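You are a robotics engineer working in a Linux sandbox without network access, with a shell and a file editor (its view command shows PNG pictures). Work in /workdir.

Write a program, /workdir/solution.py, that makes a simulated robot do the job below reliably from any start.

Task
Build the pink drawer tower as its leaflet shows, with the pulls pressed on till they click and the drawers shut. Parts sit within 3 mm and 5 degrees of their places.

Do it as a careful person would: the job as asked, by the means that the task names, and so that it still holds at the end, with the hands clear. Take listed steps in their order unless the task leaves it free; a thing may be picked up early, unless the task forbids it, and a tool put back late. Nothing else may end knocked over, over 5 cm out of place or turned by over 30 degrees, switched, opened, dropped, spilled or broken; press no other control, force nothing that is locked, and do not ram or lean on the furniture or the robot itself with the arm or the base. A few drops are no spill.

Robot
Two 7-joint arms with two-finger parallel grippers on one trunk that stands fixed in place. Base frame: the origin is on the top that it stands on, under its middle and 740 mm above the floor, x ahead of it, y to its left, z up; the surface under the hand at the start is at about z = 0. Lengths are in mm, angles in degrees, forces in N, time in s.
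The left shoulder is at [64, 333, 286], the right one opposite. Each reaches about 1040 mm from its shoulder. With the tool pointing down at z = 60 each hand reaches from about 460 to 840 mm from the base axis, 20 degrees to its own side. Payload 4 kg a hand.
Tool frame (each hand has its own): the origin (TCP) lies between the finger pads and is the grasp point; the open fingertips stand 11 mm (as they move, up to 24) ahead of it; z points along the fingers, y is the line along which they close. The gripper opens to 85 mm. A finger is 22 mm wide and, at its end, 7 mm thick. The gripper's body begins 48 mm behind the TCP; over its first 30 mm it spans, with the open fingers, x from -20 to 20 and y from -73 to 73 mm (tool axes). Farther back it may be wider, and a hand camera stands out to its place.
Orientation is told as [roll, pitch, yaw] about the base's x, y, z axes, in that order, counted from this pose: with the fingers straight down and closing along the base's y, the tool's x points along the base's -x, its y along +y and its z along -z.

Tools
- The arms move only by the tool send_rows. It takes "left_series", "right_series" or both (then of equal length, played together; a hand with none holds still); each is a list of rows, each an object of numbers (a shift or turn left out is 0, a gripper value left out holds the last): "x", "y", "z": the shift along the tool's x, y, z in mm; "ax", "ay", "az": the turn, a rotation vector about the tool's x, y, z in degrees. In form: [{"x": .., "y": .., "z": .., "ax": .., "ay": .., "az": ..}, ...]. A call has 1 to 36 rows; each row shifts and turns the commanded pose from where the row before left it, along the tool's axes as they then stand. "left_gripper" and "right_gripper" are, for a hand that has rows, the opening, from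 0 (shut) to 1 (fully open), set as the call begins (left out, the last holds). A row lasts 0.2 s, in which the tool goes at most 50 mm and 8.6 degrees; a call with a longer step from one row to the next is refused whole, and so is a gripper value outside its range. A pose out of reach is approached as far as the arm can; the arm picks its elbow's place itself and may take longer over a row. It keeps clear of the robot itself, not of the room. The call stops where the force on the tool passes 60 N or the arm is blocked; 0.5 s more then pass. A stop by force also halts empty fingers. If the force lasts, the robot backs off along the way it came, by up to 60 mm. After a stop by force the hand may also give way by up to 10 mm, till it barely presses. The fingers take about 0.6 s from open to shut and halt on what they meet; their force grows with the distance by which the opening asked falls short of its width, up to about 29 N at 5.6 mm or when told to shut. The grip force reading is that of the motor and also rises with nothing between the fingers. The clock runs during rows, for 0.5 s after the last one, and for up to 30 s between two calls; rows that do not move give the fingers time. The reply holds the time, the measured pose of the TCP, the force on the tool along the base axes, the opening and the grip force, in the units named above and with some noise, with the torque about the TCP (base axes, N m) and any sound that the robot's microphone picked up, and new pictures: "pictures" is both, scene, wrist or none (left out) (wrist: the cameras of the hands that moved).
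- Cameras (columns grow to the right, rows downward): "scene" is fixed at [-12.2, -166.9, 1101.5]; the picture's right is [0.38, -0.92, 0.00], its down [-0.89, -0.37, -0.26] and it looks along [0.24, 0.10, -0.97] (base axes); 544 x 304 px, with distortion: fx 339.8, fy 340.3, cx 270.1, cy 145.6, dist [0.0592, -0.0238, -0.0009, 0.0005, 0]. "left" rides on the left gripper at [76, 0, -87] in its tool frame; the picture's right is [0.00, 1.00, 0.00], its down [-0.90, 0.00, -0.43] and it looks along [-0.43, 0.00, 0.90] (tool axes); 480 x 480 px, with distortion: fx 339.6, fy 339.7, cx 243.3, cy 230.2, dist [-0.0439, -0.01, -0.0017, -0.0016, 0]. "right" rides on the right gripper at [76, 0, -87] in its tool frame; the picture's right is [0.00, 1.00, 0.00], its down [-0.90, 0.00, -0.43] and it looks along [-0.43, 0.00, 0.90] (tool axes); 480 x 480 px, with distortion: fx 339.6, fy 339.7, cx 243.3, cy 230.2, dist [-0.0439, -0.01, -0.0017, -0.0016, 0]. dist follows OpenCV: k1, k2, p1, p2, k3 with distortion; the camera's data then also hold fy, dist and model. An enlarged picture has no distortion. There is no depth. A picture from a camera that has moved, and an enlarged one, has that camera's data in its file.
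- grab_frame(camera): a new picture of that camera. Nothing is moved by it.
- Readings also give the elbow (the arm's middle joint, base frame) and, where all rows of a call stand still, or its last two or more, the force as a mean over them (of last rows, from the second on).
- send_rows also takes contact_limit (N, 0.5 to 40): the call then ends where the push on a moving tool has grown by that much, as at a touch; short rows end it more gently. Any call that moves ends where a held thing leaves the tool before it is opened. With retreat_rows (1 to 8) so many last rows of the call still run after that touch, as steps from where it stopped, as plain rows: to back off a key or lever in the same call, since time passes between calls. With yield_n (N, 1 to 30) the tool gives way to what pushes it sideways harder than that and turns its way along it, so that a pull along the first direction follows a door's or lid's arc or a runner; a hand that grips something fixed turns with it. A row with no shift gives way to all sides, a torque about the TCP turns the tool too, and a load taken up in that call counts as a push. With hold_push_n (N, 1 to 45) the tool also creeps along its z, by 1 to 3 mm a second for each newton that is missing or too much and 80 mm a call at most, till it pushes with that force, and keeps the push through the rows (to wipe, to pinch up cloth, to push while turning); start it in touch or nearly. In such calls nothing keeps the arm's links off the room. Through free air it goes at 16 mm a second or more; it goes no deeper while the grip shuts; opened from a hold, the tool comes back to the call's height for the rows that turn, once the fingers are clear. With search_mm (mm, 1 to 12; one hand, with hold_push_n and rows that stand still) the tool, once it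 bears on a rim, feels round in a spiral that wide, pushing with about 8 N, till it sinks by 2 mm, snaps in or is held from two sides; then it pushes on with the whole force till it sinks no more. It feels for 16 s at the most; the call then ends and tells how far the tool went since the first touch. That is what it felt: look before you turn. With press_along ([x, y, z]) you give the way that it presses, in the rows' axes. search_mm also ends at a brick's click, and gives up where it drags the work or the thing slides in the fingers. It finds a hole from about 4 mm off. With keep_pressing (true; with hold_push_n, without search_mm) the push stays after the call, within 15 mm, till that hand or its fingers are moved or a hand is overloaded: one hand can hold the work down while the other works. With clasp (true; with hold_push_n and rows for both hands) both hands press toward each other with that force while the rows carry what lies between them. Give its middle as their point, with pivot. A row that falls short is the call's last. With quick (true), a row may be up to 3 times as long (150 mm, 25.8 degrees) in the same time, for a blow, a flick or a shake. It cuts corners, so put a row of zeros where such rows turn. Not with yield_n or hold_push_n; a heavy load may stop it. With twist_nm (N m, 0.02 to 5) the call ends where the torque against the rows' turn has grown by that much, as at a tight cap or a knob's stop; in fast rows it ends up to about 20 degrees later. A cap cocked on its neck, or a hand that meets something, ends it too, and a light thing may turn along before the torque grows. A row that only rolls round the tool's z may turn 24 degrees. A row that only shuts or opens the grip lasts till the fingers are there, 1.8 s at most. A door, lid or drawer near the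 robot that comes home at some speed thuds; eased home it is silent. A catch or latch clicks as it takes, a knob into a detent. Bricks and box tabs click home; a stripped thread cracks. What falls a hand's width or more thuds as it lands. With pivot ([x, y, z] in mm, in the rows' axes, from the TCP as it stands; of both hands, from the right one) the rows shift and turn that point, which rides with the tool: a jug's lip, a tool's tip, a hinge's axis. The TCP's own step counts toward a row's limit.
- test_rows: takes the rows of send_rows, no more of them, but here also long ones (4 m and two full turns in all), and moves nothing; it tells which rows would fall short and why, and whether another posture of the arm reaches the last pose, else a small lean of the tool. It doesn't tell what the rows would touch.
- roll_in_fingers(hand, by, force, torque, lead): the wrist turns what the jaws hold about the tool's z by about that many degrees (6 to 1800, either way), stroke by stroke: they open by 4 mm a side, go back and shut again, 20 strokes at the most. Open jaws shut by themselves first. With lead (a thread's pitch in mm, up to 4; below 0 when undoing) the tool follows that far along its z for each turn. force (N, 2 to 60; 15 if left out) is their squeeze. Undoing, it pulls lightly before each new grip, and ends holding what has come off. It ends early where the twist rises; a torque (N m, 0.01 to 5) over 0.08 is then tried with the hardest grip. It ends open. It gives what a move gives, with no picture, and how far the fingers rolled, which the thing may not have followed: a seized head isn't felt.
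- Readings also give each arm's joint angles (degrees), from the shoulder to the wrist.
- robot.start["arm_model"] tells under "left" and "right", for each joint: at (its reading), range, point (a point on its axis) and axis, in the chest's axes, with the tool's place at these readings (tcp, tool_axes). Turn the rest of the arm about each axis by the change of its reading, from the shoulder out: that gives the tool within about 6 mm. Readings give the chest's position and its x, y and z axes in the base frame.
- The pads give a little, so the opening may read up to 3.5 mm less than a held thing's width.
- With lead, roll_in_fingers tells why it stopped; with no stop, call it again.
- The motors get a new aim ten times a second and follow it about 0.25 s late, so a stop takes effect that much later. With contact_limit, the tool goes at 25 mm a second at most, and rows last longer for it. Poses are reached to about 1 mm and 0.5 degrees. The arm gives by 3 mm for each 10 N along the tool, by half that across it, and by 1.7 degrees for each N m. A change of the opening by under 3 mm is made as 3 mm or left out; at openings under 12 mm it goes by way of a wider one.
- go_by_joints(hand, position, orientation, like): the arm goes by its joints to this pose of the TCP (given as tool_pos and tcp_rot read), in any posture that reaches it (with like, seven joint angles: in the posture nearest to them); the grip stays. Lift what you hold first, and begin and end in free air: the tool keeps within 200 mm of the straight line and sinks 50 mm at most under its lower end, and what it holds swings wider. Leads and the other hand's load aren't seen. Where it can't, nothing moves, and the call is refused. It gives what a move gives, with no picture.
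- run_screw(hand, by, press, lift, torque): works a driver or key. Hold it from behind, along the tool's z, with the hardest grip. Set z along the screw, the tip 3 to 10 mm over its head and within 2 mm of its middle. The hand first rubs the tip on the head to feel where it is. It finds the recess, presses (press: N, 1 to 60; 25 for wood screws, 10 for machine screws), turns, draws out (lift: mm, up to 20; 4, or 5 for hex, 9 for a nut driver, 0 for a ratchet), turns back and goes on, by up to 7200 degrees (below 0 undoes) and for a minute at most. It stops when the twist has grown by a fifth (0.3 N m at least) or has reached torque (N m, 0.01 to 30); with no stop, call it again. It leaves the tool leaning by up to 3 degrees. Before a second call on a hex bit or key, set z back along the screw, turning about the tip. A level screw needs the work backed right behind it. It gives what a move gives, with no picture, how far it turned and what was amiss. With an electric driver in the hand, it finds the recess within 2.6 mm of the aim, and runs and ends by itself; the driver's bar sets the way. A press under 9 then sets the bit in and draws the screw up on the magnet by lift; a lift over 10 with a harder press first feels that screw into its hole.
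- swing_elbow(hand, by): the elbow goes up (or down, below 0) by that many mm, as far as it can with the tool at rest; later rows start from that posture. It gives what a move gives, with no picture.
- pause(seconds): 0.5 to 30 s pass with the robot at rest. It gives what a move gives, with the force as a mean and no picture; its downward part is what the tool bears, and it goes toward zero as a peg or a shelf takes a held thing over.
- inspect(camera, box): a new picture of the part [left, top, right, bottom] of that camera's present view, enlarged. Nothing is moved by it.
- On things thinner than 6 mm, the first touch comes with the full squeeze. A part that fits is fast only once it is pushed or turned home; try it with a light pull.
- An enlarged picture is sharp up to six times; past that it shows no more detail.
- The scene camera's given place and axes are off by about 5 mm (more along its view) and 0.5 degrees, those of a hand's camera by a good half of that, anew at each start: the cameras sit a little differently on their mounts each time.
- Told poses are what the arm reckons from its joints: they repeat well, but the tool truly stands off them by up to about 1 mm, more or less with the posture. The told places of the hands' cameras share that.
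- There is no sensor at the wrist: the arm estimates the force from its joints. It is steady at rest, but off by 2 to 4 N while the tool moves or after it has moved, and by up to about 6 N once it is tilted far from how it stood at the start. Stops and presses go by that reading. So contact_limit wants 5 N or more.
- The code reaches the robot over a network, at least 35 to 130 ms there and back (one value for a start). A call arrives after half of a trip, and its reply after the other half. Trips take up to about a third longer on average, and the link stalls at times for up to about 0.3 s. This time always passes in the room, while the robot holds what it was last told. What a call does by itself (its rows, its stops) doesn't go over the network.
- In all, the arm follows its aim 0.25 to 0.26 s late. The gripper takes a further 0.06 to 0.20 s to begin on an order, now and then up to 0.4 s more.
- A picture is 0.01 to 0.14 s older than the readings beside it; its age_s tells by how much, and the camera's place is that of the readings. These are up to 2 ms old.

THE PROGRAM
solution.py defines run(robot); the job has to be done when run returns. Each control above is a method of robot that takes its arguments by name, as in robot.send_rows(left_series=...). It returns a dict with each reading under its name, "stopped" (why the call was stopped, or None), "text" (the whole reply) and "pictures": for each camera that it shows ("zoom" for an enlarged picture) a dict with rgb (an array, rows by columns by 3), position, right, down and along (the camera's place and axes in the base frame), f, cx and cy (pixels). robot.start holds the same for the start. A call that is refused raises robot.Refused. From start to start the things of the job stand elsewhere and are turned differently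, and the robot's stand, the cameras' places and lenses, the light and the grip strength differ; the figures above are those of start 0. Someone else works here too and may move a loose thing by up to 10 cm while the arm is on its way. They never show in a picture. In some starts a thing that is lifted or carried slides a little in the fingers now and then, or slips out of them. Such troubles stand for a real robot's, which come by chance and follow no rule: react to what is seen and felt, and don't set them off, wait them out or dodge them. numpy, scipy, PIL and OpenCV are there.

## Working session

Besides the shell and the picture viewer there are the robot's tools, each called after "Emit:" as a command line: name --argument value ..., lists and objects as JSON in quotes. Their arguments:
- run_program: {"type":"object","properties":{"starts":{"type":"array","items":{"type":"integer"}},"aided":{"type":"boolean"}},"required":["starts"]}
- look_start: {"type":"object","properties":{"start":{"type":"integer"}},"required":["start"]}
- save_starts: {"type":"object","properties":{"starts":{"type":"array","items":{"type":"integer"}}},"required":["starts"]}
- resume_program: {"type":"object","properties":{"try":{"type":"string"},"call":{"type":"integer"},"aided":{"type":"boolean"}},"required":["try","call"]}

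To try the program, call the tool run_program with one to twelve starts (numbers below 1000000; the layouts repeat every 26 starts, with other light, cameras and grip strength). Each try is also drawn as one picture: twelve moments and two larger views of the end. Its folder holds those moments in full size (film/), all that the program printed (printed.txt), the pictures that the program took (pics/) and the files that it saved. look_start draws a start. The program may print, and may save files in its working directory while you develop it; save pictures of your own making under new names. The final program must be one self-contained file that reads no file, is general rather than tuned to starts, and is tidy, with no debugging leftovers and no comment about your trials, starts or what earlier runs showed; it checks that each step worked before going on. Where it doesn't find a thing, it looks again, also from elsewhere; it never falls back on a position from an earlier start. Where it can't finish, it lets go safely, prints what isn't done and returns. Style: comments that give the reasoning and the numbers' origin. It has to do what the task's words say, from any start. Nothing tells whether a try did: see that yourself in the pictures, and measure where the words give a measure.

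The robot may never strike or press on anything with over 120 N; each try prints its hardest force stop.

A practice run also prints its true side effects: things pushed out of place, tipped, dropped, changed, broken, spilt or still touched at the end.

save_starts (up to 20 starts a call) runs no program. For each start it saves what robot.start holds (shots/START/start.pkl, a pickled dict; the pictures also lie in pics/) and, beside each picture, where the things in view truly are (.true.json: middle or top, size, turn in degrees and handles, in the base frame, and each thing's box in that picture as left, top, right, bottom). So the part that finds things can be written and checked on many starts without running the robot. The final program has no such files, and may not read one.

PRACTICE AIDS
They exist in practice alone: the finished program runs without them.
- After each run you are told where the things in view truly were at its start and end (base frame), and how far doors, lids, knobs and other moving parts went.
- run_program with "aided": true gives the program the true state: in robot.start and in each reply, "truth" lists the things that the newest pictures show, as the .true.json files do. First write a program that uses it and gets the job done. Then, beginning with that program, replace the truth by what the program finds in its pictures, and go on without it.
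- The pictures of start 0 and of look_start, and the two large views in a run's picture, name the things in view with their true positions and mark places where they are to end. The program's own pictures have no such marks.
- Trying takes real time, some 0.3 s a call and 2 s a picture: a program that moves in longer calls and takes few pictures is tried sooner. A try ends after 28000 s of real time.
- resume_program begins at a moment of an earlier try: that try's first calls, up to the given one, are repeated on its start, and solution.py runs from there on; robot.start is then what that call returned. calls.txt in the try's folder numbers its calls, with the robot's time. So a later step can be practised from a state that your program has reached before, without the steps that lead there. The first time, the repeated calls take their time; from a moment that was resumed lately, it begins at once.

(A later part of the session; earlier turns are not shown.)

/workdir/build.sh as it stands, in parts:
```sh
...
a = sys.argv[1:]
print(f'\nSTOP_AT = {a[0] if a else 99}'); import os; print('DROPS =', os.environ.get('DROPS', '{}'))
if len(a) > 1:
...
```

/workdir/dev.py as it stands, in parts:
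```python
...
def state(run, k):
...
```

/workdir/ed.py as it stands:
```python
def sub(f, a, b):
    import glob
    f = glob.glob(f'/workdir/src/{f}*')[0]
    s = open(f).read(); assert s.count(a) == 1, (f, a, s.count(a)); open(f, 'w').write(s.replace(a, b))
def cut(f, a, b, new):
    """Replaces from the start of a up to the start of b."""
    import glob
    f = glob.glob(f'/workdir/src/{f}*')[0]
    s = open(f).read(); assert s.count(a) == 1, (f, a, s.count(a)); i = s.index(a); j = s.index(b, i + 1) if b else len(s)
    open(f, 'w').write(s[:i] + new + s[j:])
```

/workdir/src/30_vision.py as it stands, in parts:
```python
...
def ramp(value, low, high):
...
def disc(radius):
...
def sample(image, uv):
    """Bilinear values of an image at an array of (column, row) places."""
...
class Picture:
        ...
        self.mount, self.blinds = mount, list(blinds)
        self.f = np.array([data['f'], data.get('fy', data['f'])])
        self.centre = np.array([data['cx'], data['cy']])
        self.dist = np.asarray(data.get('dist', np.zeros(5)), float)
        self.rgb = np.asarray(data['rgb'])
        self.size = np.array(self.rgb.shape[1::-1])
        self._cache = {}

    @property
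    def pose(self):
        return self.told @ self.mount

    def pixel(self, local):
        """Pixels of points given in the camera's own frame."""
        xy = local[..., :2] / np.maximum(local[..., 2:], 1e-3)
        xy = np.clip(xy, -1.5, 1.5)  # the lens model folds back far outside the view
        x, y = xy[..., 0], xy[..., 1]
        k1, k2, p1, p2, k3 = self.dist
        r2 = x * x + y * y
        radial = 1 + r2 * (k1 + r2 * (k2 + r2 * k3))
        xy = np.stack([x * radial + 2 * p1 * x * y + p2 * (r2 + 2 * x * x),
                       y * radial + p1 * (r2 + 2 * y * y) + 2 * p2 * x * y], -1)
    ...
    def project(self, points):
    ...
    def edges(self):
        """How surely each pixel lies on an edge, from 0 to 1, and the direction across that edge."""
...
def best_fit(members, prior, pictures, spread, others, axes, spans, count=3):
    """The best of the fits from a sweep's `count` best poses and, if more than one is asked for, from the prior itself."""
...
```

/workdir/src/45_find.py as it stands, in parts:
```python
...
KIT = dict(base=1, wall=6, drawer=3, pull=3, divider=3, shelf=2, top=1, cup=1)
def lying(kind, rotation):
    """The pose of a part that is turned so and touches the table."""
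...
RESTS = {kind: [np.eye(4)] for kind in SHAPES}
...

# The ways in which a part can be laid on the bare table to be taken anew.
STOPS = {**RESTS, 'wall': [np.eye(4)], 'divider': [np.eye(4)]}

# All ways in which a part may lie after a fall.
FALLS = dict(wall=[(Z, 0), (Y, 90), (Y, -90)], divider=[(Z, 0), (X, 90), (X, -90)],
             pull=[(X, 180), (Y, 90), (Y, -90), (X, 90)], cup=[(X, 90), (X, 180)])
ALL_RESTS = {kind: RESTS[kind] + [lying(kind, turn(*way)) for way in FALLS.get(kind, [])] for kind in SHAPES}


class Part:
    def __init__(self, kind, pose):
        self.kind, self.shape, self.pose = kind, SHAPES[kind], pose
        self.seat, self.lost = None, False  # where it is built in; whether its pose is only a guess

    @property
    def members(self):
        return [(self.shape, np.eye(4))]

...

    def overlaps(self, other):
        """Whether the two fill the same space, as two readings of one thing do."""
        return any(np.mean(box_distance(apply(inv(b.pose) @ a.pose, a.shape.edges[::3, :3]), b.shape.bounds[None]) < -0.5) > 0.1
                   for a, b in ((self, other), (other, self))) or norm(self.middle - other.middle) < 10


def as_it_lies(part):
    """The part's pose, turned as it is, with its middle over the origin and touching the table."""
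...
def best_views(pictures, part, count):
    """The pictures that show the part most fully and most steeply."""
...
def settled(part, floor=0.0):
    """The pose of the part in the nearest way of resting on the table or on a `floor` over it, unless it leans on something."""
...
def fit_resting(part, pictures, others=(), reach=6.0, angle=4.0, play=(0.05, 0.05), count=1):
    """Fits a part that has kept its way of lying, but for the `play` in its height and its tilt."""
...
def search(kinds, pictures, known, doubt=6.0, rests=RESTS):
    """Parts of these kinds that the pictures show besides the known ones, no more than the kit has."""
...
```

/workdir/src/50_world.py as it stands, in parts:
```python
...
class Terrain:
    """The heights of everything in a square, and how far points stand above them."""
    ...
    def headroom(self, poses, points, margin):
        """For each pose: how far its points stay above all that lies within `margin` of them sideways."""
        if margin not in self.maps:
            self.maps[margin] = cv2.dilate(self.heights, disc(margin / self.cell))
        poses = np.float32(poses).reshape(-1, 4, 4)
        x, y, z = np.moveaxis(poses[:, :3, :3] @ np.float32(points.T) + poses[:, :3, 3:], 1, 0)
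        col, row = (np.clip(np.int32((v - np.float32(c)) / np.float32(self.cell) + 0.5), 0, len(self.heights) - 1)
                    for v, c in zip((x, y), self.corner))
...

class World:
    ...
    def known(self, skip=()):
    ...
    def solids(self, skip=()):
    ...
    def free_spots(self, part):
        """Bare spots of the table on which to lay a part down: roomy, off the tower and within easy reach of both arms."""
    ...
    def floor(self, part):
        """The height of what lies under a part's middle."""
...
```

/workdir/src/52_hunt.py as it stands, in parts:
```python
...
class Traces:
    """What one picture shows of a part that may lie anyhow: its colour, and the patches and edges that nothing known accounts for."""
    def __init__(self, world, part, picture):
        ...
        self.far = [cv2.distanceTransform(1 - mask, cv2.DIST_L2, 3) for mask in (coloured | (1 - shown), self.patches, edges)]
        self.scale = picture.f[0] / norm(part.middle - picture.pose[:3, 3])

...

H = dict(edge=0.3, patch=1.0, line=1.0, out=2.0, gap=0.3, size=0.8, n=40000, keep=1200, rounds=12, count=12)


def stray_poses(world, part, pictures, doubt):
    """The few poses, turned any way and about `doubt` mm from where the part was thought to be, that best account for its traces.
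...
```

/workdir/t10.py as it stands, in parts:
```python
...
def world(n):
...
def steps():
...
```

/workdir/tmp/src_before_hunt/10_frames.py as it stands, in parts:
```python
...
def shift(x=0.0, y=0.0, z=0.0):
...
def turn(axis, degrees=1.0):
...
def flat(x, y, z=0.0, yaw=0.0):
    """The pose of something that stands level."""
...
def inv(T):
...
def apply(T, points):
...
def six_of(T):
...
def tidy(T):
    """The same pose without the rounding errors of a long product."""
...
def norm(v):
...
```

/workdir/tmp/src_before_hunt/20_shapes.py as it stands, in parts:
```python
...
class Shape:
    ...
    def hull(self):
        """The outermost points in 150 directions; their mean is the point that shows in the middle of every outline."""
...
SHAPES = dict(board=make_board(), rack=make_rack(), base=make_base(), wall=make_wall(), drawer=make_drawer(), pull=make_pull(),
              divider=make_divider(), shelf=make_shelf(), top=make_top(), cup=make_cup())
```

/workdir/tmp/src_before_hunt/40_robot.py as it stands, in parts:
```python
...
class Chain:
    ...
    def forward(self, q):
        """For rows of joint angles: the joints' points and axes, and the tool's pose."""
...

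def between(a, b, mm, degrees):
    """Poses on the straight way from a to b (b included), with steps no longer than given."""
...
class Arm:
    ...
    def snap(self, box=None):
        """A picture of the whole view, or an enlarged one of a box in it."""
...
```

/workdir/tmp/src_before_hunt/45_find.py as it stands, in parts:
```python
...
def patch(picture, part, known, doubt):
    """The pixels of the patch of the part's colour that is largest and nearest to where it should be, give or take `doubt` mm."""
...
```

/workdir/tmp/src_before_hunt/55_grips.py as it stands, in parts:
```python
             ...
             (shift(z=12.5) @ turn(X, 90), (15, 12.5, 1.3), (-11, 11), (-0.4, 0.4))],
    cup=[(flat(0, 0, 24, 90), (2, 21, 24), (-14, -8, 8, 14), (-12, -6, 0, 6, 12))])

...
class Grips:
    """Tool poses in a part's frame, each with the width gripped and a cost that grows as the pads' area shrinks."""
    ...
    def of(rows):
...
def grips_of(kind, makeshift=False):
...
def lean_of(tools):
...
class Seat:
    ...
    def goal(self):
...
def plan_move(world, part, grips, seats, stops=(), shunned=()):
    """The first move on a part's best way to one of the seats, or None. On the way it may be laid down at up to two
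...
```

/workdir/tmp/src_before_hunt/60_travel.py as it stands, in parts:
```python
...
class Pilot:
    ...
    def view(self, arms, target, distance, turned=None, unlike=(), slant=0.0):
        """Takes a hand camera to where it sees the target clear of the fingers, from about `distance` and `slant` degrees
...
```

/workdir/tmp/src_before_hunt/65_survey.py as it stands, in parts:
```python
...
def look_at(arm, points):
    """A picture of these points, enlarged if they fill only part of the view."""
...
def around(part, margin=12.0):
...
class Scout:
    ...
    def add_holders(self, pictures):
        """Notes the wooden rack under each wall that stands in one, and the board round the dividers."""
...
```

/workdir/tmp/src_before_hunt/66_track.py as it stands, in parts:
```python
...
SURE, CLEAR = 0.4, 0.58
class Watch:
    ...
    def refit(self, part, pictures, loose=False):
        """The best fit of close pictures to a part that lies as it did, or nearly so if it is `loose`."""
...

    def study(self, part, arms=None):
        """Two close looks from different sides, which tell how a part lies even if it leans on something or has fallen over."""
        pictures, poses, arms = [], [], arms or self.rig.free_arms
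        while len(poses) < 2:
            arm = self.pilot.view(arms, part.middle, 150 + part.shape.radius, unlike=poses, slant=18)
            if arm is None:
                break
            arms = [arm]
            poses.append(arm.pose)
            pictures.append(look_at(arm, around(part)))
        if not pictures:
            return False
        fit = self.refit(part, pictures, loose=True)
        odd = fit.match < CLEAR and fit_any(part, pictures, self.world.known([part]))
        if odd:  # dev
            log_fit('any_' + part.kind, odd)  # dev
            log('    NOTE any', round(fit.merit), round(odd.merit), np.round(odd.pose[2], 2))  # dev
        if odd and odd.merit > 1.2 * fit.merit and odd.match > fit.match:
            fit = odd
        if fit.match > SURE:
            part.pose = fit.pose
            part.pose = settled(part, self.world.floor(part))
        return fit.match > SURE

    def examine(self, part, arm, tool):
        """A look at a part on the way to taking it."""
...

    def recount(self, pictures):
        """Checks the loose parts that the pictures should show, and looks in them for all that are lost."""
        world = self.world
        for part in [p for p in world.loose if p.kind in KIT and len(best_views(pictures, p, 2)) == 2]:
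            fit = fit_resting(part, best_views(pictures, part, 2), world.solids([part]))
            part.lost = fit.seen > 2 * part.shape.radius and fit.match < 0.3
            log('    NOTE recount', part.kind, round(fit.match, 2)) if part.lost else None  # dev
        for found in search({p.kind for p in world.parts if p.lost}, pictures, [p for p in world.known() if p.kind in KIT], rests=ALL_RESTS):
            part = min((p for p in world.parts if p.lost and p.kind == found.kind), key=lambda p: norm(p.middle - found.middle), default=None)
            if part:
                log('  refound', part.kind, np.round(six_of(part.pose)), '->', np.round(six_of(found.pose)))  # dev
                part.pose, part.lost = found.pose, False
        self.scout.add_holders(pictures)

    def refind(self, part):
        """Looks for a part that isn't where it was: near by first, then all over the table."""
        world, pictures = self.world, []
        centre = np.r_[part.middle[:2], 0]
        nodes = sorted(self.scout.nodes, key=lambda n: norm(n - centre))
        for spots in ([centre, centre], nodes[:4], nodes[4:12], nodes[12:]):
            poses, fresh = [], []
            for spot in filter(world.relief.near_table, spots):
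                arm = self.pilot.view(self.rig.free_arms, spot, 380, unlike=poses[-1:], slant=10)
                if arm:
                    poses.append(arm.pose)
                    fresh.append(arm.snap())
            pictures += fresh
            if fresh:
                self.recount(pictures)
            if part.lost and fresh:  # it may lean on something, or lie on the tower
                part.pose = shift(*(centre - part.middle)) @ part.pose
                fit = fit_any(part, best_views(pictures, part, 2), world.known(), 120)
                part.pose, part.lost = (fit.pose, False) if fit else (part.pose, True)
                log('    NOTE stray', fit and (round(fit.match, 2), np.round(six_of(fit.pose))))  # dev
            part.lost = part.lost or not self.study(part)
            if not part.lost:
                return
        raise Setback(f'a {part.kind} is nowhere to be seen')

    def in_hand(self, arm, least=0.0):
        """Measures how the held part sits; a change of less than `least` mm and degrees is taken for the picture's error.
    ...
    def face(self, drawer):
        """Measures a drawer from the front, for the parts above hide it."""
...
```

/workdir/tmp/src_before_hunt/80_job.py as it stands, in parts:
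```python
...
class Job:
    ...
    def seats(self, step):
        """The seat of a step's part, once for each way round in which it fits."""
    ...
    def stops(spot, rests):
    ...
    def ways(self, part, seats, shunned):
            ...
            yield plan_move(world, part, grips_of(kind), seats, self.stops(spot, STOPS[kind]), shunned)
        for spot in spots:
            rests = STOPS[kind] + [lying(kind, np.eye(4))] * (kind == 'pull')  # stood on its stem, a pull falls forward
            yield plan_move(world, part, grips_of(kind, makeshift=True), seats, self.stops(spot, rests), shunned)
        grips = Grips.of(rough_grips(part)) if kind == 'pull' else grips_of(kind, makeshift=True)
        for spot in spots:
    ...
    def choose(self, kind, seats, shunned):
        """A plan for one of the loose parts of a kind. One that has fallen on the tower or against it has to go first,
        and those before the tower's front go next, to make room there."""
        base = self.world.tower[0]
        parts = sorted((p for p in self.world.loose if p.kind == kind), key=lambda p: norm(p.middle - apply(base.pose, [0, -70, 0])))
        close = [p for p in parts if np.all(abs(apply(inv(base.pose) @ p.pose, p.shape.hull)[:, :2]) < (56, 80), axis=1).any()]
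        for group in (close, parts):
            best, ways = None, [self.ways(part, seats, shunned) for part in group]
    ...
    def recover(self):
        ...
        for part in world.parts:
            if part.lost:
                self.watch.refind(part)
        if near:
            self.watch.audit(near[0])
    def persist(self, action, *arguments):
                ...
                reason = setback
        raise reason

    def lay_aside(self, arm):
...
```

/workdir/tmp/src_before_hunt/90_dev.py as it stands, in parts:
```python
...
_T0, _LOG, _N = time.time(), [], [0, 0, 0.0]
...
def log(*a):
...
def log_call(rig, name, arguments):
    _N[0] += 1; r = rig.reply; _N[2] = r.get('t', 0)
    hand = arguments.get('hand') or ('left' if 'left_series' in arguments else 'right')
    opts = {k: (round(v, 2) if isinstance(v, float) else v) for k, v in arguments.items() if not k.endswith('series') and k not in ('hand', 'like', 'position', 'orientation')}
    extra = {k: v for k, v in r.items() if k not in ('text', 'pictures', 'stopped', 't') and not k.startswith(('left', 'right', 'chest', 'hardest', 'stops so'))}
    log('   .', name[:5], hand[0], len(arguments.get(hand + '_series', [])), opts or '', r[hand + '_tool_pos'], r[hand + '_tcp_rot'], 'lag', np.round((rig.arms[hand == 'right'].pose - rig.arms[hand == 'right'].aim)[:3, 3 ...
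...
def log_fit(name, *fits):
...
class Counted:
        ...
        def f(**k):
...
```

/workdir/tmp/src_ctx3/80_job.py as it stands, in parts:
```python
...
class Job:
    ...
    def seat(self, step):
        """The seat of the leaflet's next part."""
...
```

```bash
cd /workdir && python3 - <<'P'
from ed import *
cut('52', "def stray_poses(", None, '''def stray_poses(part, traces, gap, doubt):
    """The few poses, turned any way and about `doubt` mm from where the part was thought to be, that best account for its traces.
    Many random poses are tried, and the better ones are jiggled in ever smaller steps."""
    shape, dice, radius = part.shape, np.random.default_rng(0), part.shape.radius
    lengths = np.cumsum(shape.edges[:, 14])
    points = np.float32(shape.edges[np.searchsorted(lengths, np.linspace(0, 0.99, 70) * lengths[-1]), :3])

    def worth(poses, gains):
        cloud = points @ poses[:, :3, :3].transpose(0, 2, 1) + poses[:, None, :3, 3]
        total = -H['gap'] * gap(poses)
        for trace, gain in zip(traces, gains):
            uv = trace.picture.project(cloud)
            spread = (uv - uv.mean(1, keepdims=True)) / trace.scale / radius
            size = np.linalg.det(spread.transpose(0, 2, 1) @ spread / len(points)).clip(0) ** 0.25  # the more of a patch it fills, the better
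            total = total + (sample(gain, uv).mean(1) + H['size'] * size) / len(traces)
        return total

    def jiggled(poses, mm, degrees):
        step = np.tile(np.eye(4), (len(poses), 1, 1))
        step[:, :3, :3] = Rotation.from_rotvec(degrees * dice.normal(size=(len(poses), 3)), degrees=True).as_matrix()
        step[:, :3, 3] = mm * dice.normal(size=(len(poses), 3))
        return poses @ shift(*shape.middle) @ step @ shift(*-shape.middle)

    # Each pose puts some point of the part on a spot at which all pictures show a patch. Half of them lie about level on some face.
    spots = part.middle + dice.normal(size=(200000, 3)) * (0.6 * doubt + 0.4 * radius)
    spots[:, 2] = 180 * dice.uniform(0, 1, len(spots)) ** 2  # the finished tower is 180 mm high
    odds = 1e-4 + np.prod([0.02 + sample(np.float32(t.patches), t.picture.project(spots)) for t in traces], axis=0)
    count = H['n']
    faces = Rotation.from_rotvec(dice.uniform(0, 2 * np.pi, (count, 1)) * Z) * Rotation.create_group('O')[dice.integers(24, size=count)]
    poses = np.tile(np.eye(4), (count, 1, 1))
    poses[:, :3, :3] = faces.as_matrix()
    poses = jiggled(poses, 0, dice.choice([4, 25], (count, 1)))
    poses[:, :3, 3] = dice.choice(spots, count, p=odds / odds.sum()) - (poses[:, :3, :3] @ dice.choice(points, count)[..., None])[..., 0]
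    for share, keep in ((0.2, H['keep']), (0.1, H['keep'] // 2), (0.05, H['keep'] // 4)):
        gains = [t.gain(share * radius) for t in traces]
        worths = np.concatenate([worth(some, gains) for some in np.array_split(poses, len(poses) // 2000 + 1)])
        poses, worths = poses[np.argsort(-worths)[:keep]], -np.sort(-worths)[:keep]
        for _ in range(H['rounds'] * H['keep'] // keep):
            size = share * dice.uniform(0, 0.6, (keep, 1))
            trials = jiggled(poses, size * radius, np.degrees(size))
            values = worth(trials, gains)
            poses[values > worths], worths = trials[values > worths], np.maximum(values, worths)
    kept = []
    for pose in poses[np.argsort(-worths)]:
        if len(kept) < H['count'] and all(tree.query(apply(pose, shape.hull))[0].max() > 0.1 * radius + 1 for _, tree in kept):
            kept.append((tidy(pose), spatial.cKDTree(apply(pose, shape.edges[:, :3]))))
    return [pose for pose, _ in kept]


def fit_any(world, part, pictures, doubt, guesses=()):
    """The best fit to a part that may lie any way. Turned round or over it looks much the same, so those ways are tried too,
    and the right way up is favoured a little."""
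    shape, others = part.shape, world.solids([part])
    terrain = Terrain(others, part.middle, 3 * doubt + 2 * shape.radius, 2.0)
    reach, middle = 2 + shape.radius / 15, shift(*shape.middle)

    def gap(poses):
        """From 0 for a part that rests on something to 1 for one that hovers or is sunk into it."""
        return ramp(abs(terrain.headroom(poses, shape.hull[::4], 0)), 3, 25)

    def best(poses):
        fits = [best_fit(part.members, pose, pictures, (5, 5, 5, 10, 10, 10), others, shift(*(pose @ middle)[:3, 3]),
                         {k: (reach, reach / 3) for k in range(3)}, 1) for pose in poses]
        return max(fits, key=lambda f: f.merit + abs(f.merit) * (H['up'] * f.pose[2, 2] - H['hover'] * gap(f.pose)[0]))

    pose = best(stray_poses(part, [Traces(world, part, picture) for picture in pictures], gap, doubt) + list(guesses)).pose
    return best([pose @ middle @ turn(Z, yaw) @ turn(X, flip) @ inv(middle) for yaw in range(0, 360, 90) for flip in (0, 180)])
''')
sub('52', "size=0.8,", "size=0.8, up=0.15, hover=0.5,")
P
./build.sh && time python3 t27.py
```

```text
0 026_start60 wall (np.float64(0.61), 178, array([299.24,   7.24,  31.83]), array([-0.05, -0.15,  0.99])) 4.5
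1 026_start60 drawer (np.float64(0.54), 237, array([ 312.68, -160.35,   25.86]), array([-0.1 , -0.12,  0.99])) 6.8
2 026_start60 pull (np.float64(0.66), 63, array([ 343.74, -318.47,    5.48]), array([ 0.1 , -0.99,  0.08])) 6.0
3 026_start60 divider (np.float64(0.58), 31, array([ 387.43, -196.31,   28.34]), array([-0.77, -0.14,  0.63])) 5.7
4 026_start60 shelf (np.float64(0.6), 427, array([387.58,  36.95,  17.97]), array([0.09, 0.06, 0.99])) 12.6
5 026_start67 wall (np.float64(0.69), 221, array([315.14, 106.46,  32.97]), array([ 0.01, -0.  ,  1.  ])) 7.8
6 026_start67 drawer (np.float64(0.63), 310, array([253.12, -66.91,  16.72]), array([ 0.03, -0.  ,  1.  ])) 9.5
7 026_start67 pull (np.float64(0.56), 54, array([ 373.53, -236.55,    9.44]), array([0.19, 0.88, 0.43])) 7.2
8 026_start67 divider (np.float64(0.72), 134, array([ 519.09, -181.23,    0.66]), array([-0.02,  1.  ,  0.07])) 5.2
9 026_start67 shelf (np.float64(0.59), 401, array([380.59,  98.05,  38.34]), array([ 0.56, -0.01,  0.83])) 12.2
10 026_start70 wall (np.float64(0.66), 227, array([277.09, 308.1 ,  18.08]), array([-1.  , -0.03,  0.01])) 7.1
11 026_start70 pull (np.float64(0.79), 77, array([404.97,  72.64,   0.53]), array([0.09, 0.04, 1.  ])) 5.5
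12 026_start70 divider (np.float64(0.71), 124, array([393.23, 163.76,   2.17]), array([-0.01,  0.99,  0.12])) 6.4
13 026_start70 shelf (np.float64(0.58), 367, array([428.57, 284.86,  36.56]), array([-0.02, -0.26,  0.96])) 12.4
14 026_start62 wall (np.float64(0.64), 207, array([286.89,  59.55,  33.99]), array([0.  , 0.01, 1.  ])) 7.6
15 026_start62 drawer (np.float64(0.51), 161, array([ 238.99, -133.32,   39.99]), array([-0.98,  0.01,  0.18])) 8.6
16 026_start62 pull (np.float64(0.59), 56, array([ 436.2 , -129.44,    7.16]), array([0.06, 0.86, 0.51])) 4.2
17 026_start62 divider (np.float64(0.66), 92, array([ 432.82, -190.52,   14.9 ]), array([-0.39,  0.92,  0.03])) 3.9
18 026_start62 shelf (np.float64(0.59), 386, array([350.4 ,  39.3 ,  33.09]), array([ 0.14, -0.36,  0.92])) 9.1
real	2m23.976s
user	2m25.148s
sys	0m2.126s
```

View /workdir/tmp/m.png

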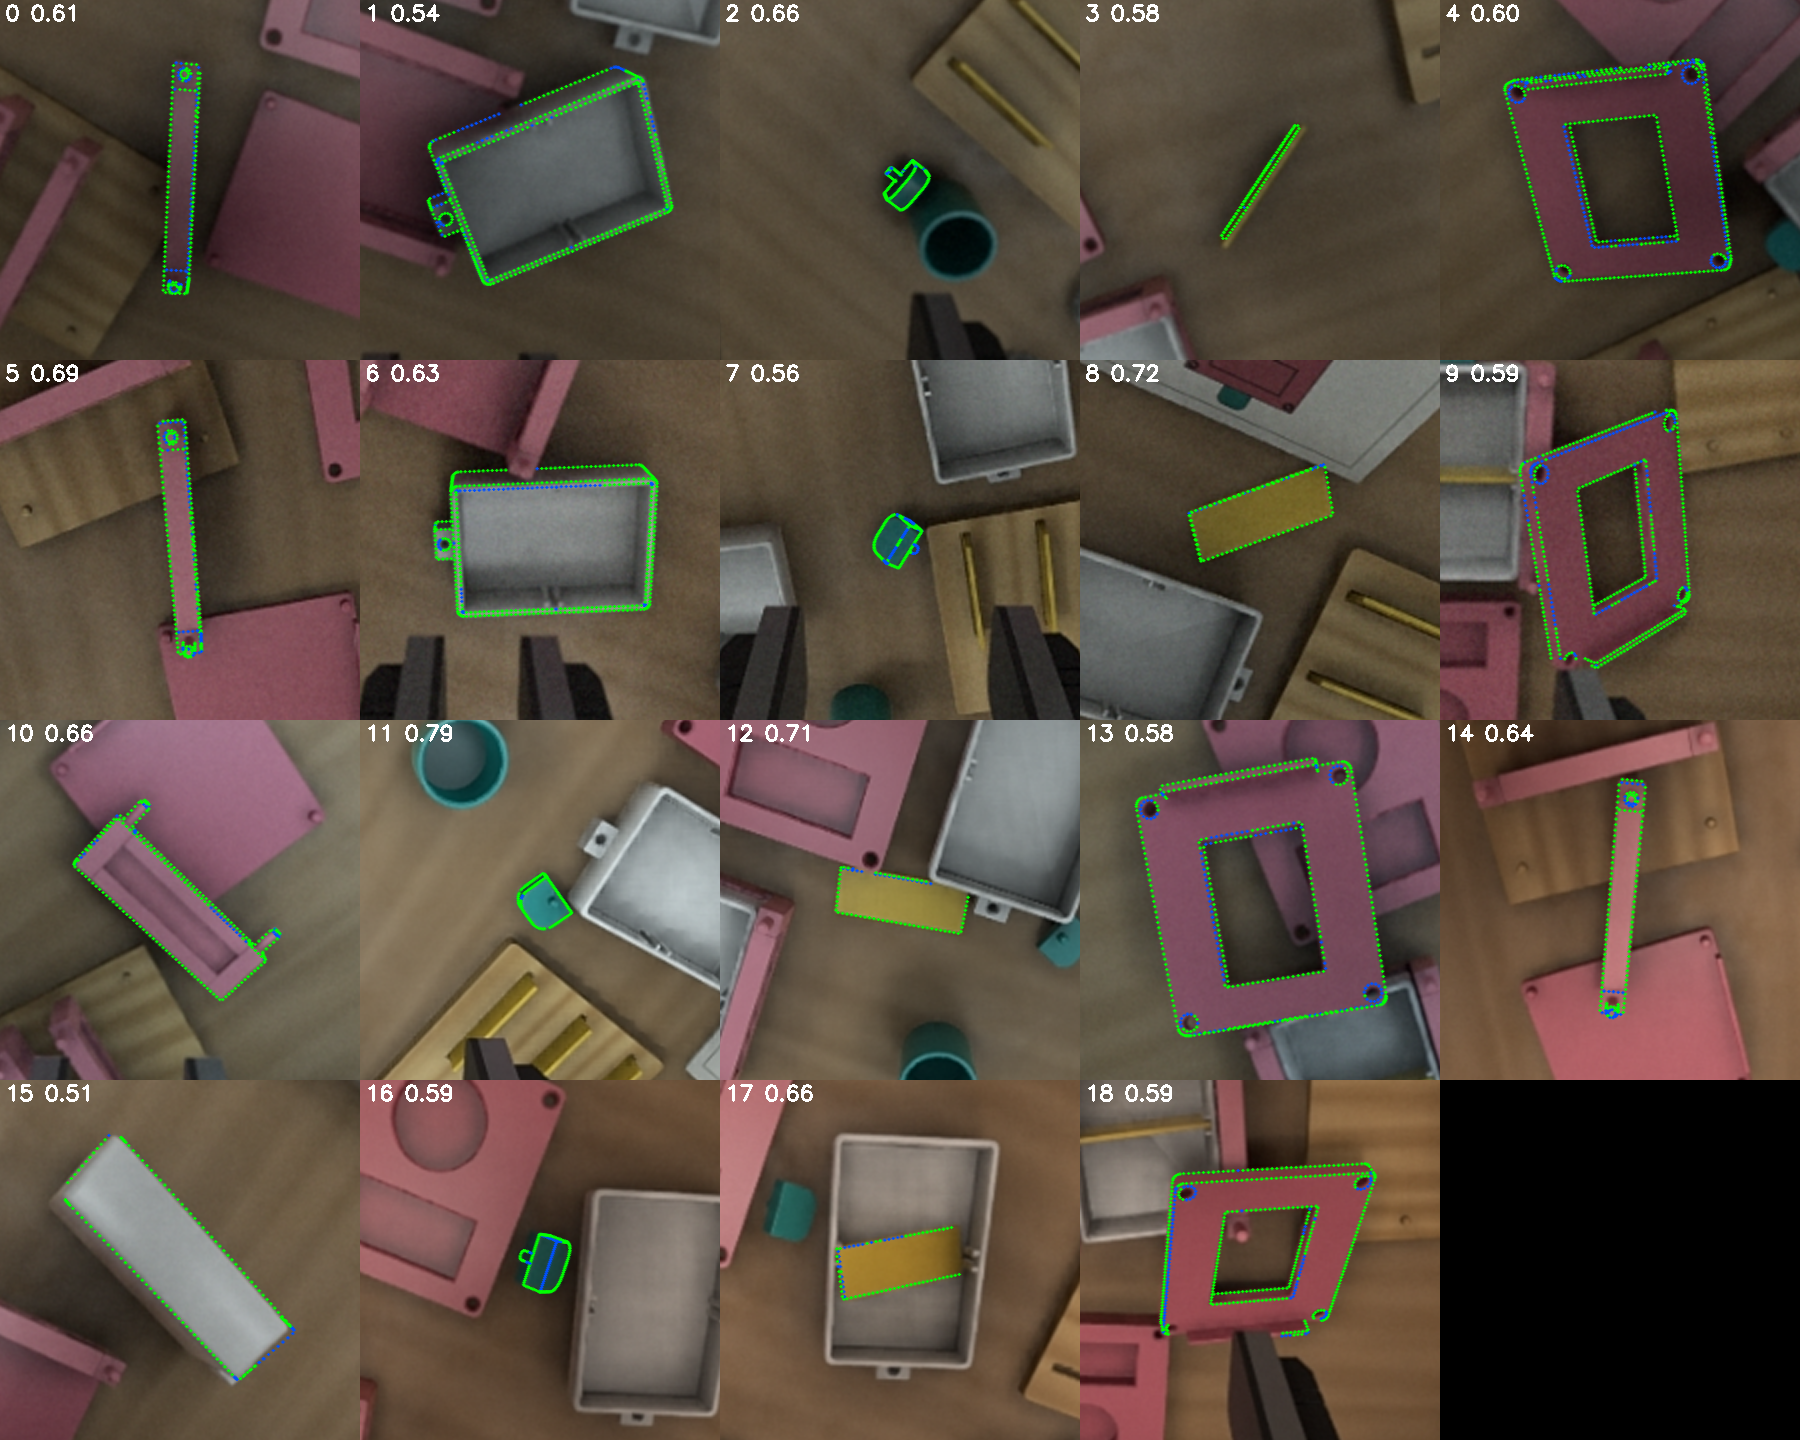

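```bash
cd /workdir && python3 - <<'P'
from ed import *
sub('50', """            self.maps[margin] = cv2.dilate(self.heights, disc(margin / self.cell))""",
 """            self.maps[margin] = (cv2.dilate if margin >= 0 else cv2.erode)(self.heights, disc(abs(margin) / self.cell))""")
sub('50', '''"""For each pose: how far its points stay above all that lies within `margin` of them sideways."""''',
 '''"""For each pose: how far its points stay above all that lies within `margin` of them sideways.
        Below zero, that much of each thing's rim doesn't count."""''')
sub('52', """        self.scale = picture.f[0]""", """        self.claimed, self.scale = np.float32(lines), picture.f[0]""")
cut('52', "def fit_any(", None, '''def fit_any(world, part, pictures, doubt, guesses=()):
    """The best fit to a part that may lie any way. Turned round or over it looks much the same, so those ways are tried too,
    and the right way up is favoured a little."""
    shape, others = part.shape, world.solids([part])
    traces = {picture: Traces(world, part, picture) for picture in pictures}
    terrain = Terrain(others, part.middle, 3 * doubt + 2 * shape.radius, 2.0)
    reach, middle = 2 + shape.radius / 15, shift(*shape.middle)

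    def gap(poses):
        """From 0 for a part that rests on something to 1 for one that hovers or is sunk into it."""
        return np.maximum(ramp(terrain.headroom(poses, shape.hull[::2], 2), 2, 20), ramp(terrain.headroom(poses, shape.hull[::2], -2), -2, -10))

    def fit_from(pose):
        fit = best_fit(part.members, pose, pictures, (5, 5, 5, 10, 10, 10), others, shift(*(pose @ middle)[:3, 3]),
                       {k: (reach, reach / 3) for k in range(3)}, 1)
        # An edge of a known part is no sign of this one, but the two may lie side by side.
        old = sum(sample(traces[o.picture].claimed, uv) @ w for o, uv, w in fit.pairs) / (1e-6 + sum(w.sum() for *_, w in fit.pairs))
        loss = fit.match * max(old - 0.15, 0)
        fit.old = old  # dev
        fit.match, fit.merit = fit.match - loss, fit.merit - fit.seen * loss
        return fit

    def best(poses):
        return max(map(fit_from, poses), key=lambda f: f.merit + abs(f.merit) * (H['up'] * f.pose[2, 2] - H['hover'] * gap(f.pose)[0]))

    pose = best(stray_poses(part, traces.values(), gap, doubt) + list(guesses)).pose
    return best([pose @ middle @ turn(Z, yaw) @ turn(X, flip) @ inv(middle) for yaw in range(0, 360, 90) for flip in (0, 180)])
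''')
cut('66', "    def study(self, part", "    def examine(", '''    def study(self, part, arms=None):
        """Two close looks from different sides, which tell how a part lies even if it leans on something or has fallen over.
        Returns whether it is there."""
        pictures, poses, arms = [], [], arms or self.rig.free_arms
        while len(poses) < 2:
            arm = self.pilot.view(arms, part.middle, 150 + part.shape.radius, unlike=poses, slant=18)
            if arm is None:
                break
            arms = [arm]
            poses.append(arm.pose)
            pictures.append(look_at(arm, around(part)))
        if not pictures:
            return False
        fit = self.refit(part, pictures, loose=True)
        if part.lost or fit.match < CLEAR:
            odd = fit_any(self.world, part, pictures, 15, [fit.pose])
            log_fit('any_' + part.kind, odd)  # dev
            log('    NOTE any', round(fit.merit), round(odd.merit), np.round(odd.pose[2], 2), round(odd.old, 2))  # dev
            fit = odd if part.lost or odd.merit > 1.2 * fit.merit and odd.match > fit.match else fit
        if fit.match > SURE:
            part.pose = fit.pose
            part.pose = settled(part, self.world.floor(part))
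        return fit.match > SURE

''')
cut('66', "    def recount(self, pictures", "    def in_hand(", '''    def recount(self, pictures):
        """Checks the loose parts that the pictures should show, for whatever moved one part may have moved more.
        Those that are missed are looked for in the same pictures, lying as such parts usually do."""
        world, missed = self.world, []
        for part in [p for p in world.loose if p.kind in KIT and len(best_views(pictures, p, 2)) == 2]:
            fit = fit_resting(part, best_views(pictures, part, 2), world.solids([part]))
            if fit.seen > 2 * part.shape.radius and fit.match < 0.3:
                log('    NOTE recount', part.kind, round(fit.match, 2))  # dev
                part.lost = True
                missed.append(part)
            elif fit.match > SURE and norm((fit.pose - part.pose)[:3, 3]) > 3:
                log('    NOTE nudged', part.kind, round(fit.match, 2), np.round(six_of(inv(part.pose) @ fit.pose), 1))  # dev
                part.pose = fit.pose
        for found in search({p.kind for p in missed}, pictures, [p for p in world.known() if p.kind in KIT]):
            part = min((p for p in missed if p.lost and p.kind == found.kind), key=lambda p: norm(p.middle - found.middle), default=None)
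            if part and found.match > 0.5:
                log('  refound', part.kind, np.round(six_of(part.pose)), '->', np.round(six_of(found.pose)))  # dev
                part.pose, part.lost = found.pose, False
        self.scout.add_holders(pictures)

    def refind(self, part):
        """Looks for a part that isn't where it was: near by first, then all over the table. Returns whether it was found."""
        world, pictures, centre = self.world, [], np.r_[part.middle[:2], 0]
        last, refuted = Part(part.kind, shift(*centre[:2]) @ as_it_lies(part)), []
        nodes = sorted(self.scout.nodes, key=lambda n: norm(n - centre))
        for spots in ([centre, centre], nodes[:4], nodes[4:12], nodes[12:]):
            poses = []
            for spot in filter(world.relief.near_table, spots):
                arm = self.pilot.view(self.rig.free_arms, spot, 380, unlike=poses[-1:], slant=10)
                if arm:
                    poses.append(arm.pose)
                    pictures.append(arm.snap())
            if not poses:
                continue
            self.recount(pictures)
            leads = search([part.kind], pictures, [p for p in world.known() if p.kind in KIT], rests=ALL_RESTS)
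            views = best_views(pictures[-len(poses):], last, 2)
            if views:  # it may lean on something, or lie on the tower
                fit = fit_any(world, last, views, 100, [lead.pose for lead in leads])
                log('    NOTE stray', round(fit.match, 2), round(fit.old, 2), np.round(six_of(fit.pose)))  # dev
                leads = [Part(part.kind, fit.pose)] * int(fit.match > 0.33) + leads
            for lead in leads:
                if not any(map(lead.overlaps, refuted)):
                    part.pose = lead.pose
                    if self.study(part):
                        part.lost = False
                        self.scout.add_holders(pictures)
                        return True
                    refuted.append(lead)
            refuted = refuted[1:]  # the likeliest lead gets another chance
        part.pose = last.pose
        return False

''')
sub('80', """            if part.lost:
                self.watch.refind(part)
""", """            if part.lost and not any(self.watch.refind(part) for _ in range(2)):
                raise Impasse(f'a {part.kind} is nowhere to be seen')
""")
sub('40', '''def between(a, b, mm''', '''class Impasse(Exception):
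    """The job can't be finished."""


def between(a, b, mm''')
sub('80', """        raise reason
""", """        raise Impasse(reason)
""")
sub('90', """    _N[0] += 1; r = rig.reply; _N[2] = r.get('t', 0)
""", """    _N[0] += 1; r = rig.reply; _N[2] = r.get('t', 0)
    if len(_N) == 3: _N.append(_N[2])
    if _N[2] - _N[3] > LIMIT: log('NOTE time limit'); raise SystemExit
""")
P
sed -i "s|print('DROPS =', os.environ.get('DROPS', '{}'))|print('DROPS =', os.environ.get('DROPS', '{}')); print('LIMIT =', os.environ.get('LIMIT', '3200'))|" build.sh
./build.sh && time python3 t27.py 3 11 2 7 16 12 17 10 5 14 13; grep -n "lost" src/*.py | grep -v "^src/66" 
```

```text
2 026_start60 pull (np.float64(0.66), 63, array([ 343.76, -318.46,    5.67]), array([ 0.06, -0.99,  0.08])) 7.2
3 026_start60 divider (np.float64(0.61), 40, array([ 388.6 , -196.11,   35.69]), array([0.79, 0.15, 0.59])) 5.3
5 026_start67 wall (np.float64(0.69), 220, array([315.14, 106.46,  32.99]), array([ 0.01, -0.  ,  1.  ])) 8.0
7 026_start67 pull (np.float64(0.55), 52, array([ 374.19, -235.72,    9.39]), array([0.07, 0.9 , 0.44])) 7.2
10 026_start70 wall (np.float64(0.66), 228, array([277.09, 308.1 ,  18.08]), array([-1.  , -0.03,  0.01])) 8.3
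11 026_start70 pull (np.float64(0.76), 84, array([404.34,  72.59,   8.02]), array([-0.09,  0.04, -1.  ])) 7.1
12 026_start70 divider (np.float64(0.72), 128, array([393.26, 163.73,   1.86]), array([-0.  ,  1.  ,  0.07])) 6.0
13 026_start70 shelf (np.float64(0.58), 359, array([428.56, 284.88,  36.89]), array([-0.01, -0.26,  0.97])) 13.3
14 026_start62 wall (np.float64(0.64), 206, array([286.91,  59.7 ,  34.26]), array([-0.  , -0.01,  1.  ])) 6.6
16 026_start62 pull (np.float64(0.58), 56, array([ 435.44, -129.42,    7.98]), array([-0.09,  0.85,  0.52])) 7.1
17 026_start62 divider (np.float64(0.66), 92, array([ 432.81, -190.52,   14.95]), array([-0.39,  0.92,  0.03])) 6.1
src/40_robot.py:319:                part.lost = True
src/45_find.py:30:        self.seat, self.lost = None, False  # where it is built in; whether its pose is only a guess
src/50_world.py:115:        return [p for p in self.parts if p not in self.tower and p not in held and not p.lost]
src/70_hands.py:68:        part.lost = not self.watch.study(part)
src/80_job.py:73:        """Gets the hands into free air, finds again what is lost and looks the tower over."""
src/80_job.py:80:        if world.tower[0].lost:
src/80_job.py:83:            if part.lost and not any(self.watch.refind(part) for _ in range(2)):
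src/80_job.py:132:            if len(tried) > 2 * self.TRIES or any(p.lost for p in self.world.parts):
src/90_dev.py:88:        part.pose, part.lost = arm.pose @ arm.grasp, True
real	1m23.923s
user	1m24.424s
sys	0m1.337s
```

```bash
cd /workdir && python3 - <<'P'
from ed import *
cut('45', "# The ways in which a part can be laid on the bare table", "class Part:", '''# The ways in which a part can be laid on the bare table to be taken anew; one that is upside down has to get on its side first.
STOPS = {**RESTS, 'wall': [np.eye(4)], 'divider': [np.eye(4)]}
SIDES = dict(wall=[(Y, 90), (Y, -90)], drawer=[(Y, 90), (Y, -90), (X, -90)], shelf=[(X, -90)], top=[(Y, 90), (Y, -90), (X, -90)])

# All ways in which a part may lie after a fall.
FALLS = dict(wall=[(Z, 0)] + SIDES['wall'], divider=[(Z, 0), (X, 90), (X, -90)], drawer=[(X, 180)] + SIDES['drawer'],
             shelf=[(X, -175.3)] + SIDES['shelf'], top=[(X, 180)] + SIDES['top'],
             pull=[(X, 180), (Y, 90), (Y, -90), (X, 90)], cup=[(X, 90), (X, 180)])
ALL_RESTS = {kind: RESTS[kind] + [lying(kind, turn(*way)) for way in FALLS.get(kind, [])] for kind in SHAPES}


''')
sub('45', '''    def overlaps(self, other):''', '''    @property
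    def at_rest(self):
        """Whether it lies on the table or in its holder, and on no other part."""
        return any(np.all(abs(self.pose[2] - rest[2]) < [0.03, 0.03, 0.03, 1.5]) for rest in ALL_RESTS[self.kind])

    def overlaps(self, other):''')
sub('80', """            rests = STOPS[kind] + [lying(kind, np.eye(4))] * (kind == 'pull')  # stood on its stem, a pull falls forward
""", """            rests = STOPS[kind] + [lying(kind, np.eye(4))] * (kind == 'pull')  # stood on its stem, a pull falls forward
            rests += [lying(kind, turn(*way)) for way in SIDES.get(kind, []) if part.pose[2, 2] < -0.5]
""")
sub('80', '''One that has fallen on the tower or against it has to go first,
        and those before the tower's front go next, to make room there."""''', '''One that has fallen on another part or against the tower has to go first,
        and those before the tower's front go next, to make room there."""''')
sub('80', """        close = [p for p in parts if np.all(abs(apply(inv(base.pose) @ p.pose, p.shape.hull)[:, :2]) < (56, 80), axis=1).any()]
        for group in (close, parts):""", """        urgent = [p for p in parts if not p.at_rest or np.all(abs(apply(inv(base.pose) @ p.pose, p.shape.hull)[:, :2]) < (56, 80), axis=1).any()]
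        for group in (urgent, parts):""")
P
./build.sh && cat > t28.py <<'P'
from dev import *
import time, sys
S.log = lambda *a: None
run = sys.argv[1]
print(S.apply(S.lying('shelf', S.turn(S.X, -175.3)), [[0, 55, 17], [0, -55, 8]]))
for ck, kind in ((13, 'wall'), (15, 'drawer'), (17, 'divider'), (12, 'shelf'), (18, 'top'), (19, 'cup'), (16, 'pull')):
    job = state(run, ck); w = job.world
    parts = [p for p in w.loose if p.kind == kind]; part = parts[0]
    for p in parts[1:]: w.parts.remove(p)
    spot = next(w.free_spots(part))
    for rest in S.ALL_RESTS[kind][len(S.RESTS[kind]):]:
        part.pose = S.flat(*spot, 0, 25) @ rest; out = []; t = time.time()
        for hop in range(5):
            try: plan = job.choose(kind, job.seats(ck - 1), [])
            except S.Setback as e: out.append(str(e)); break
            out.append(f"{plan.arm.name[0]} w{plan.width:.0f} c{plan.cost:.1f} {S.lean_of(part.pose @ plan.grip):.0f}>{S.lean_of(plan.seat.goal @ plan.grip):.0f}" + ('' if plan.seat.host else f' stop{np.round(plan.seat.goal[2, :3], 1)}'))
            if plan.seat.host: break
            part.pose = plan.seat.goal
        print(kind, np.round(rest[2, :3], 1), ' | '.join(out), round(time.time() - t), flush=True)
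P
time python3 t28.py 024_start79
```

```text
[[  0.   -53.42   0.08]
 [  0.    55.47  18.06]]
wall [0. 0. 1.] r w12 c0.0 0>0 1
wall [-1.  0.  0.] l w6 c10.0 52>38 stop[0. 0. 1.] | r w12 c0.0 0>0 6
wall [1. 0. 0.] r w6 c10.0 45>45 stop[0. 0. 1.] | r w12 c0.0 0>0 5
drawer [ 0.  0. -1.] r w76 c11.8 38>53 stop[ 0. -1.  0.] | l w76 c5.8 45>45 stop[0. 0. 1.] | r w3 c0.1 0>0 28
drawer [-1.  0.  0.] no drawer can be brought to its place 2
drawer [1. 0. 0.] no drawer can be brought to its place 1
drawer [ 0. -1.  0.] l w76 c6.5 37>53 stop[0. 0. 1.] | r w3 c0.1 0>0 8
divider [0. 0. 1.] r w3 c0.0 0>0 1
divider [0. 1. 0.] r w69 c7.7 0>0 stop[0. 1. 0.] | r w69 c7.7 0>0 stop[0. 1. 0.] | r w69 c7.7 0>0 stop[0. 1. 0.] | r w69 c7.7 0>0 stop[0. 1. 0.] | r w69 c7.7 0>0 stop[0. 1. 0.] 61
divider [ 0. -1.  0.] r w69 c10.6 37>53 stop[0. 0. 1.] | r w3 c0.0 0>0 5
shelf [ 0.  -0.1 -1. ] r w26 c0.0 3>3 stop[ 0.  -0.1 -1. ] | r w26 c0.0 3>3 stop[ 0.  -0.1 -1. ] | r w26 c0.0 3>3 stop[ 0.  -0.1 -1. ] | r w26 c0.0 3>3 stop[ 0.  -0.1 -1. ] | r w26 c0.0 3>3 stop[ 0.  -0.1 -1. ] 172
shelf [ 0. -1.  0.] no shelf can be brought to its place 3
top [ 0.  0. -1.] no top can be brought to its place 2
top [-1.  0.  0.] no top can be brought to its place 2
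top [1. 0. 0.] no top can be brought to its place 3
top [ 0. -1.  0.] no top can be brought to its place 0
cup [0. 1. 0.] r w42 c3.8 30>60 1
Still running in the background as job /tmp/bash_jobs.1000/dbd4b87661a4 (pid 7674).
```

```bash
cd /workdir && sleep 45; cat /tmp/bash_jobs.1000/dbd4b87661a4/stdout | tail -6; kill -- -$(cat /tmp/bash_jobs.1000/dbd4b87661a4/pid) 2>/dev/null; python3 - <<'P'
from ed import *
cut('45', "# The ways in which a part can be laid on the bare table", "class Part:", '''# The ways in which a part can be laid on the bare table to be taken anew.
STOPS = {**RESTS, 'wall': [np.eye(4)], 'divider': [np.eye(4)]}

# More such ways, for a part that has fallen over and takes two quarter turns to set upright. Stood on its stem, a pull falls forward.
HALFWAYS = dict(wall=[(Y, 90), (Y, -90)], drawer=[(X, -90)], pull=[(X, 0)], cup=[(X, 90)])

# All ways in which a part may lie after a fall.
FALLS = dict(wall=[(Z, 0), (Y, 90), (Y, -90)], divider=[(Z, 0), (X, 90), (X, -90)], drawer=[(Y, 90), (Y, -90), (X, -90), (X, 180)],
             pull=[(X, 180), (Y, 90), (Y, -90), (X, 90)], cup=[(X, 90), (X, 180)])
ALL_RESTS = {kind: RESTS[kind] + [lying(kind, turn(*way)) for way in FALLS.get(kind, [])] for kind in SHAPES}


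''')
cut('80', """        for spot in spots:
            rests = STOPS[kind] +""", """        grips = Grips.of(rough""", """        rests = STOPS[kind] + [lying(kind, turn(*way)) for way in HALFWAYS.get(kind, [])] + [as_it_lies(part)] * part.at_rest
        for spot in spots:
            yield plan_move(world, part, grips_of(kind, makeshift=True), seats, self.stops(spot, rests), shunned)
""")
sub('55', """    cup=[(flat(0, 0, 24, 90)""", """    drawer=[(shift(z=15) @ turn(X, 90), (38, 15, 54), (-24, 24), (-40, 40))],
    cup=[(flat(0, 0, 24, 90)""")
P
sed -i "s/(12, 'shelf'), (18, 'top'), //" t28.py
./build.sh; time timeout 550 python3 t28.py 024_start79
```

```text
top [ 0.  0. -1.] no top can be brought to its place 2
top [-1.  0.  0.] no top can be brought to its place 2
top [1. 0. 0.] no top can be brought to its place 3
top [ 0. -1.  0.] no top can be brought to its place 0
cup [0. 1. 0.] r w42 c3.8 30>60 1
cup [ 0.  0. -1.] r w42 c0.0 0>0 stop[ 0.  0. -1.] | r w42 c0.0 0>0 stop[ 0.  0. -1.] | r w42 c0.0 0>0 stop[ 0.  0. -1.] | r w42 c0.0 0>0 stop[ 0.  0. -1.] | r w42 c0.0 0>0 stop[ 0.  0. -1.] 301
[[  0.   -53.42   0.08]
 [  0.    55.47  18.06]]
wall [0. 0. 1.] r w12 c0.0 0>0 1
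wall [-1.  0.  0.] l w6 c10.0 52>38 stop[0. 0. 1.] | r w12 c0.0 0>0 10
wall [1. 0. 0.] r w6 c10.0 45>45 stop[0. 0. 1.] | r w12 c0.0 0>0 10
drawer [-1.  0.  0.] r w30 c5.5 8>8 stop[-1.  0.  0.] | r w30 c15.7 30>60 stop[ 0. -1.  0.] | l w76 c6.8 30>60 stop[0. 0. 1.] | r w3 c0.1 0>0 68
drawer [1. 0. 0.] r w30 c14.0 30>60 stop[ 0. -1.  0.] | r w76 c5.7 45>45 stop[0. 0. 1.] | r w3 c0.1 0>0 23
drawer [ 0. -1.  0.] l w76 c6.5 37>53 stop[0. 0. 1.] | r w3 c0.1 0>0 13
drawer [ 0.  0. -1.] r w76 c11.8 38>53 stop[ 0. -1.  0.] | l w76 c5.8 45>45 stop[0. 0. 1.] | r w3 c0.1 0>0 49
divider [0. 0. 1.] r w3 c0.0 0>0 1
divider [0. 1. 0.] r w25 c16.4 0>0 stop[0. 1. 0.] | r w69 c10.5 52>38 stop[0. 0. 1.] | r w3 c0.0 0>0 19
divider [ 0. -1.  0.] r w69 c10.6 37>53 stop[0. 0. 1.] | r w3 c0.0 0>0 10
cup [0. 1. 0.] r w42 c3.8 30>60 1
cup [ 0.  0. -1.] r w42 c8.9 38>53 stop[0. 1. 0.] | r w42 c3.4 37>52 55
Still running in the background as job /tmp/bash_jobs.1000/5c78d3e3a109 (pid 7704).
```

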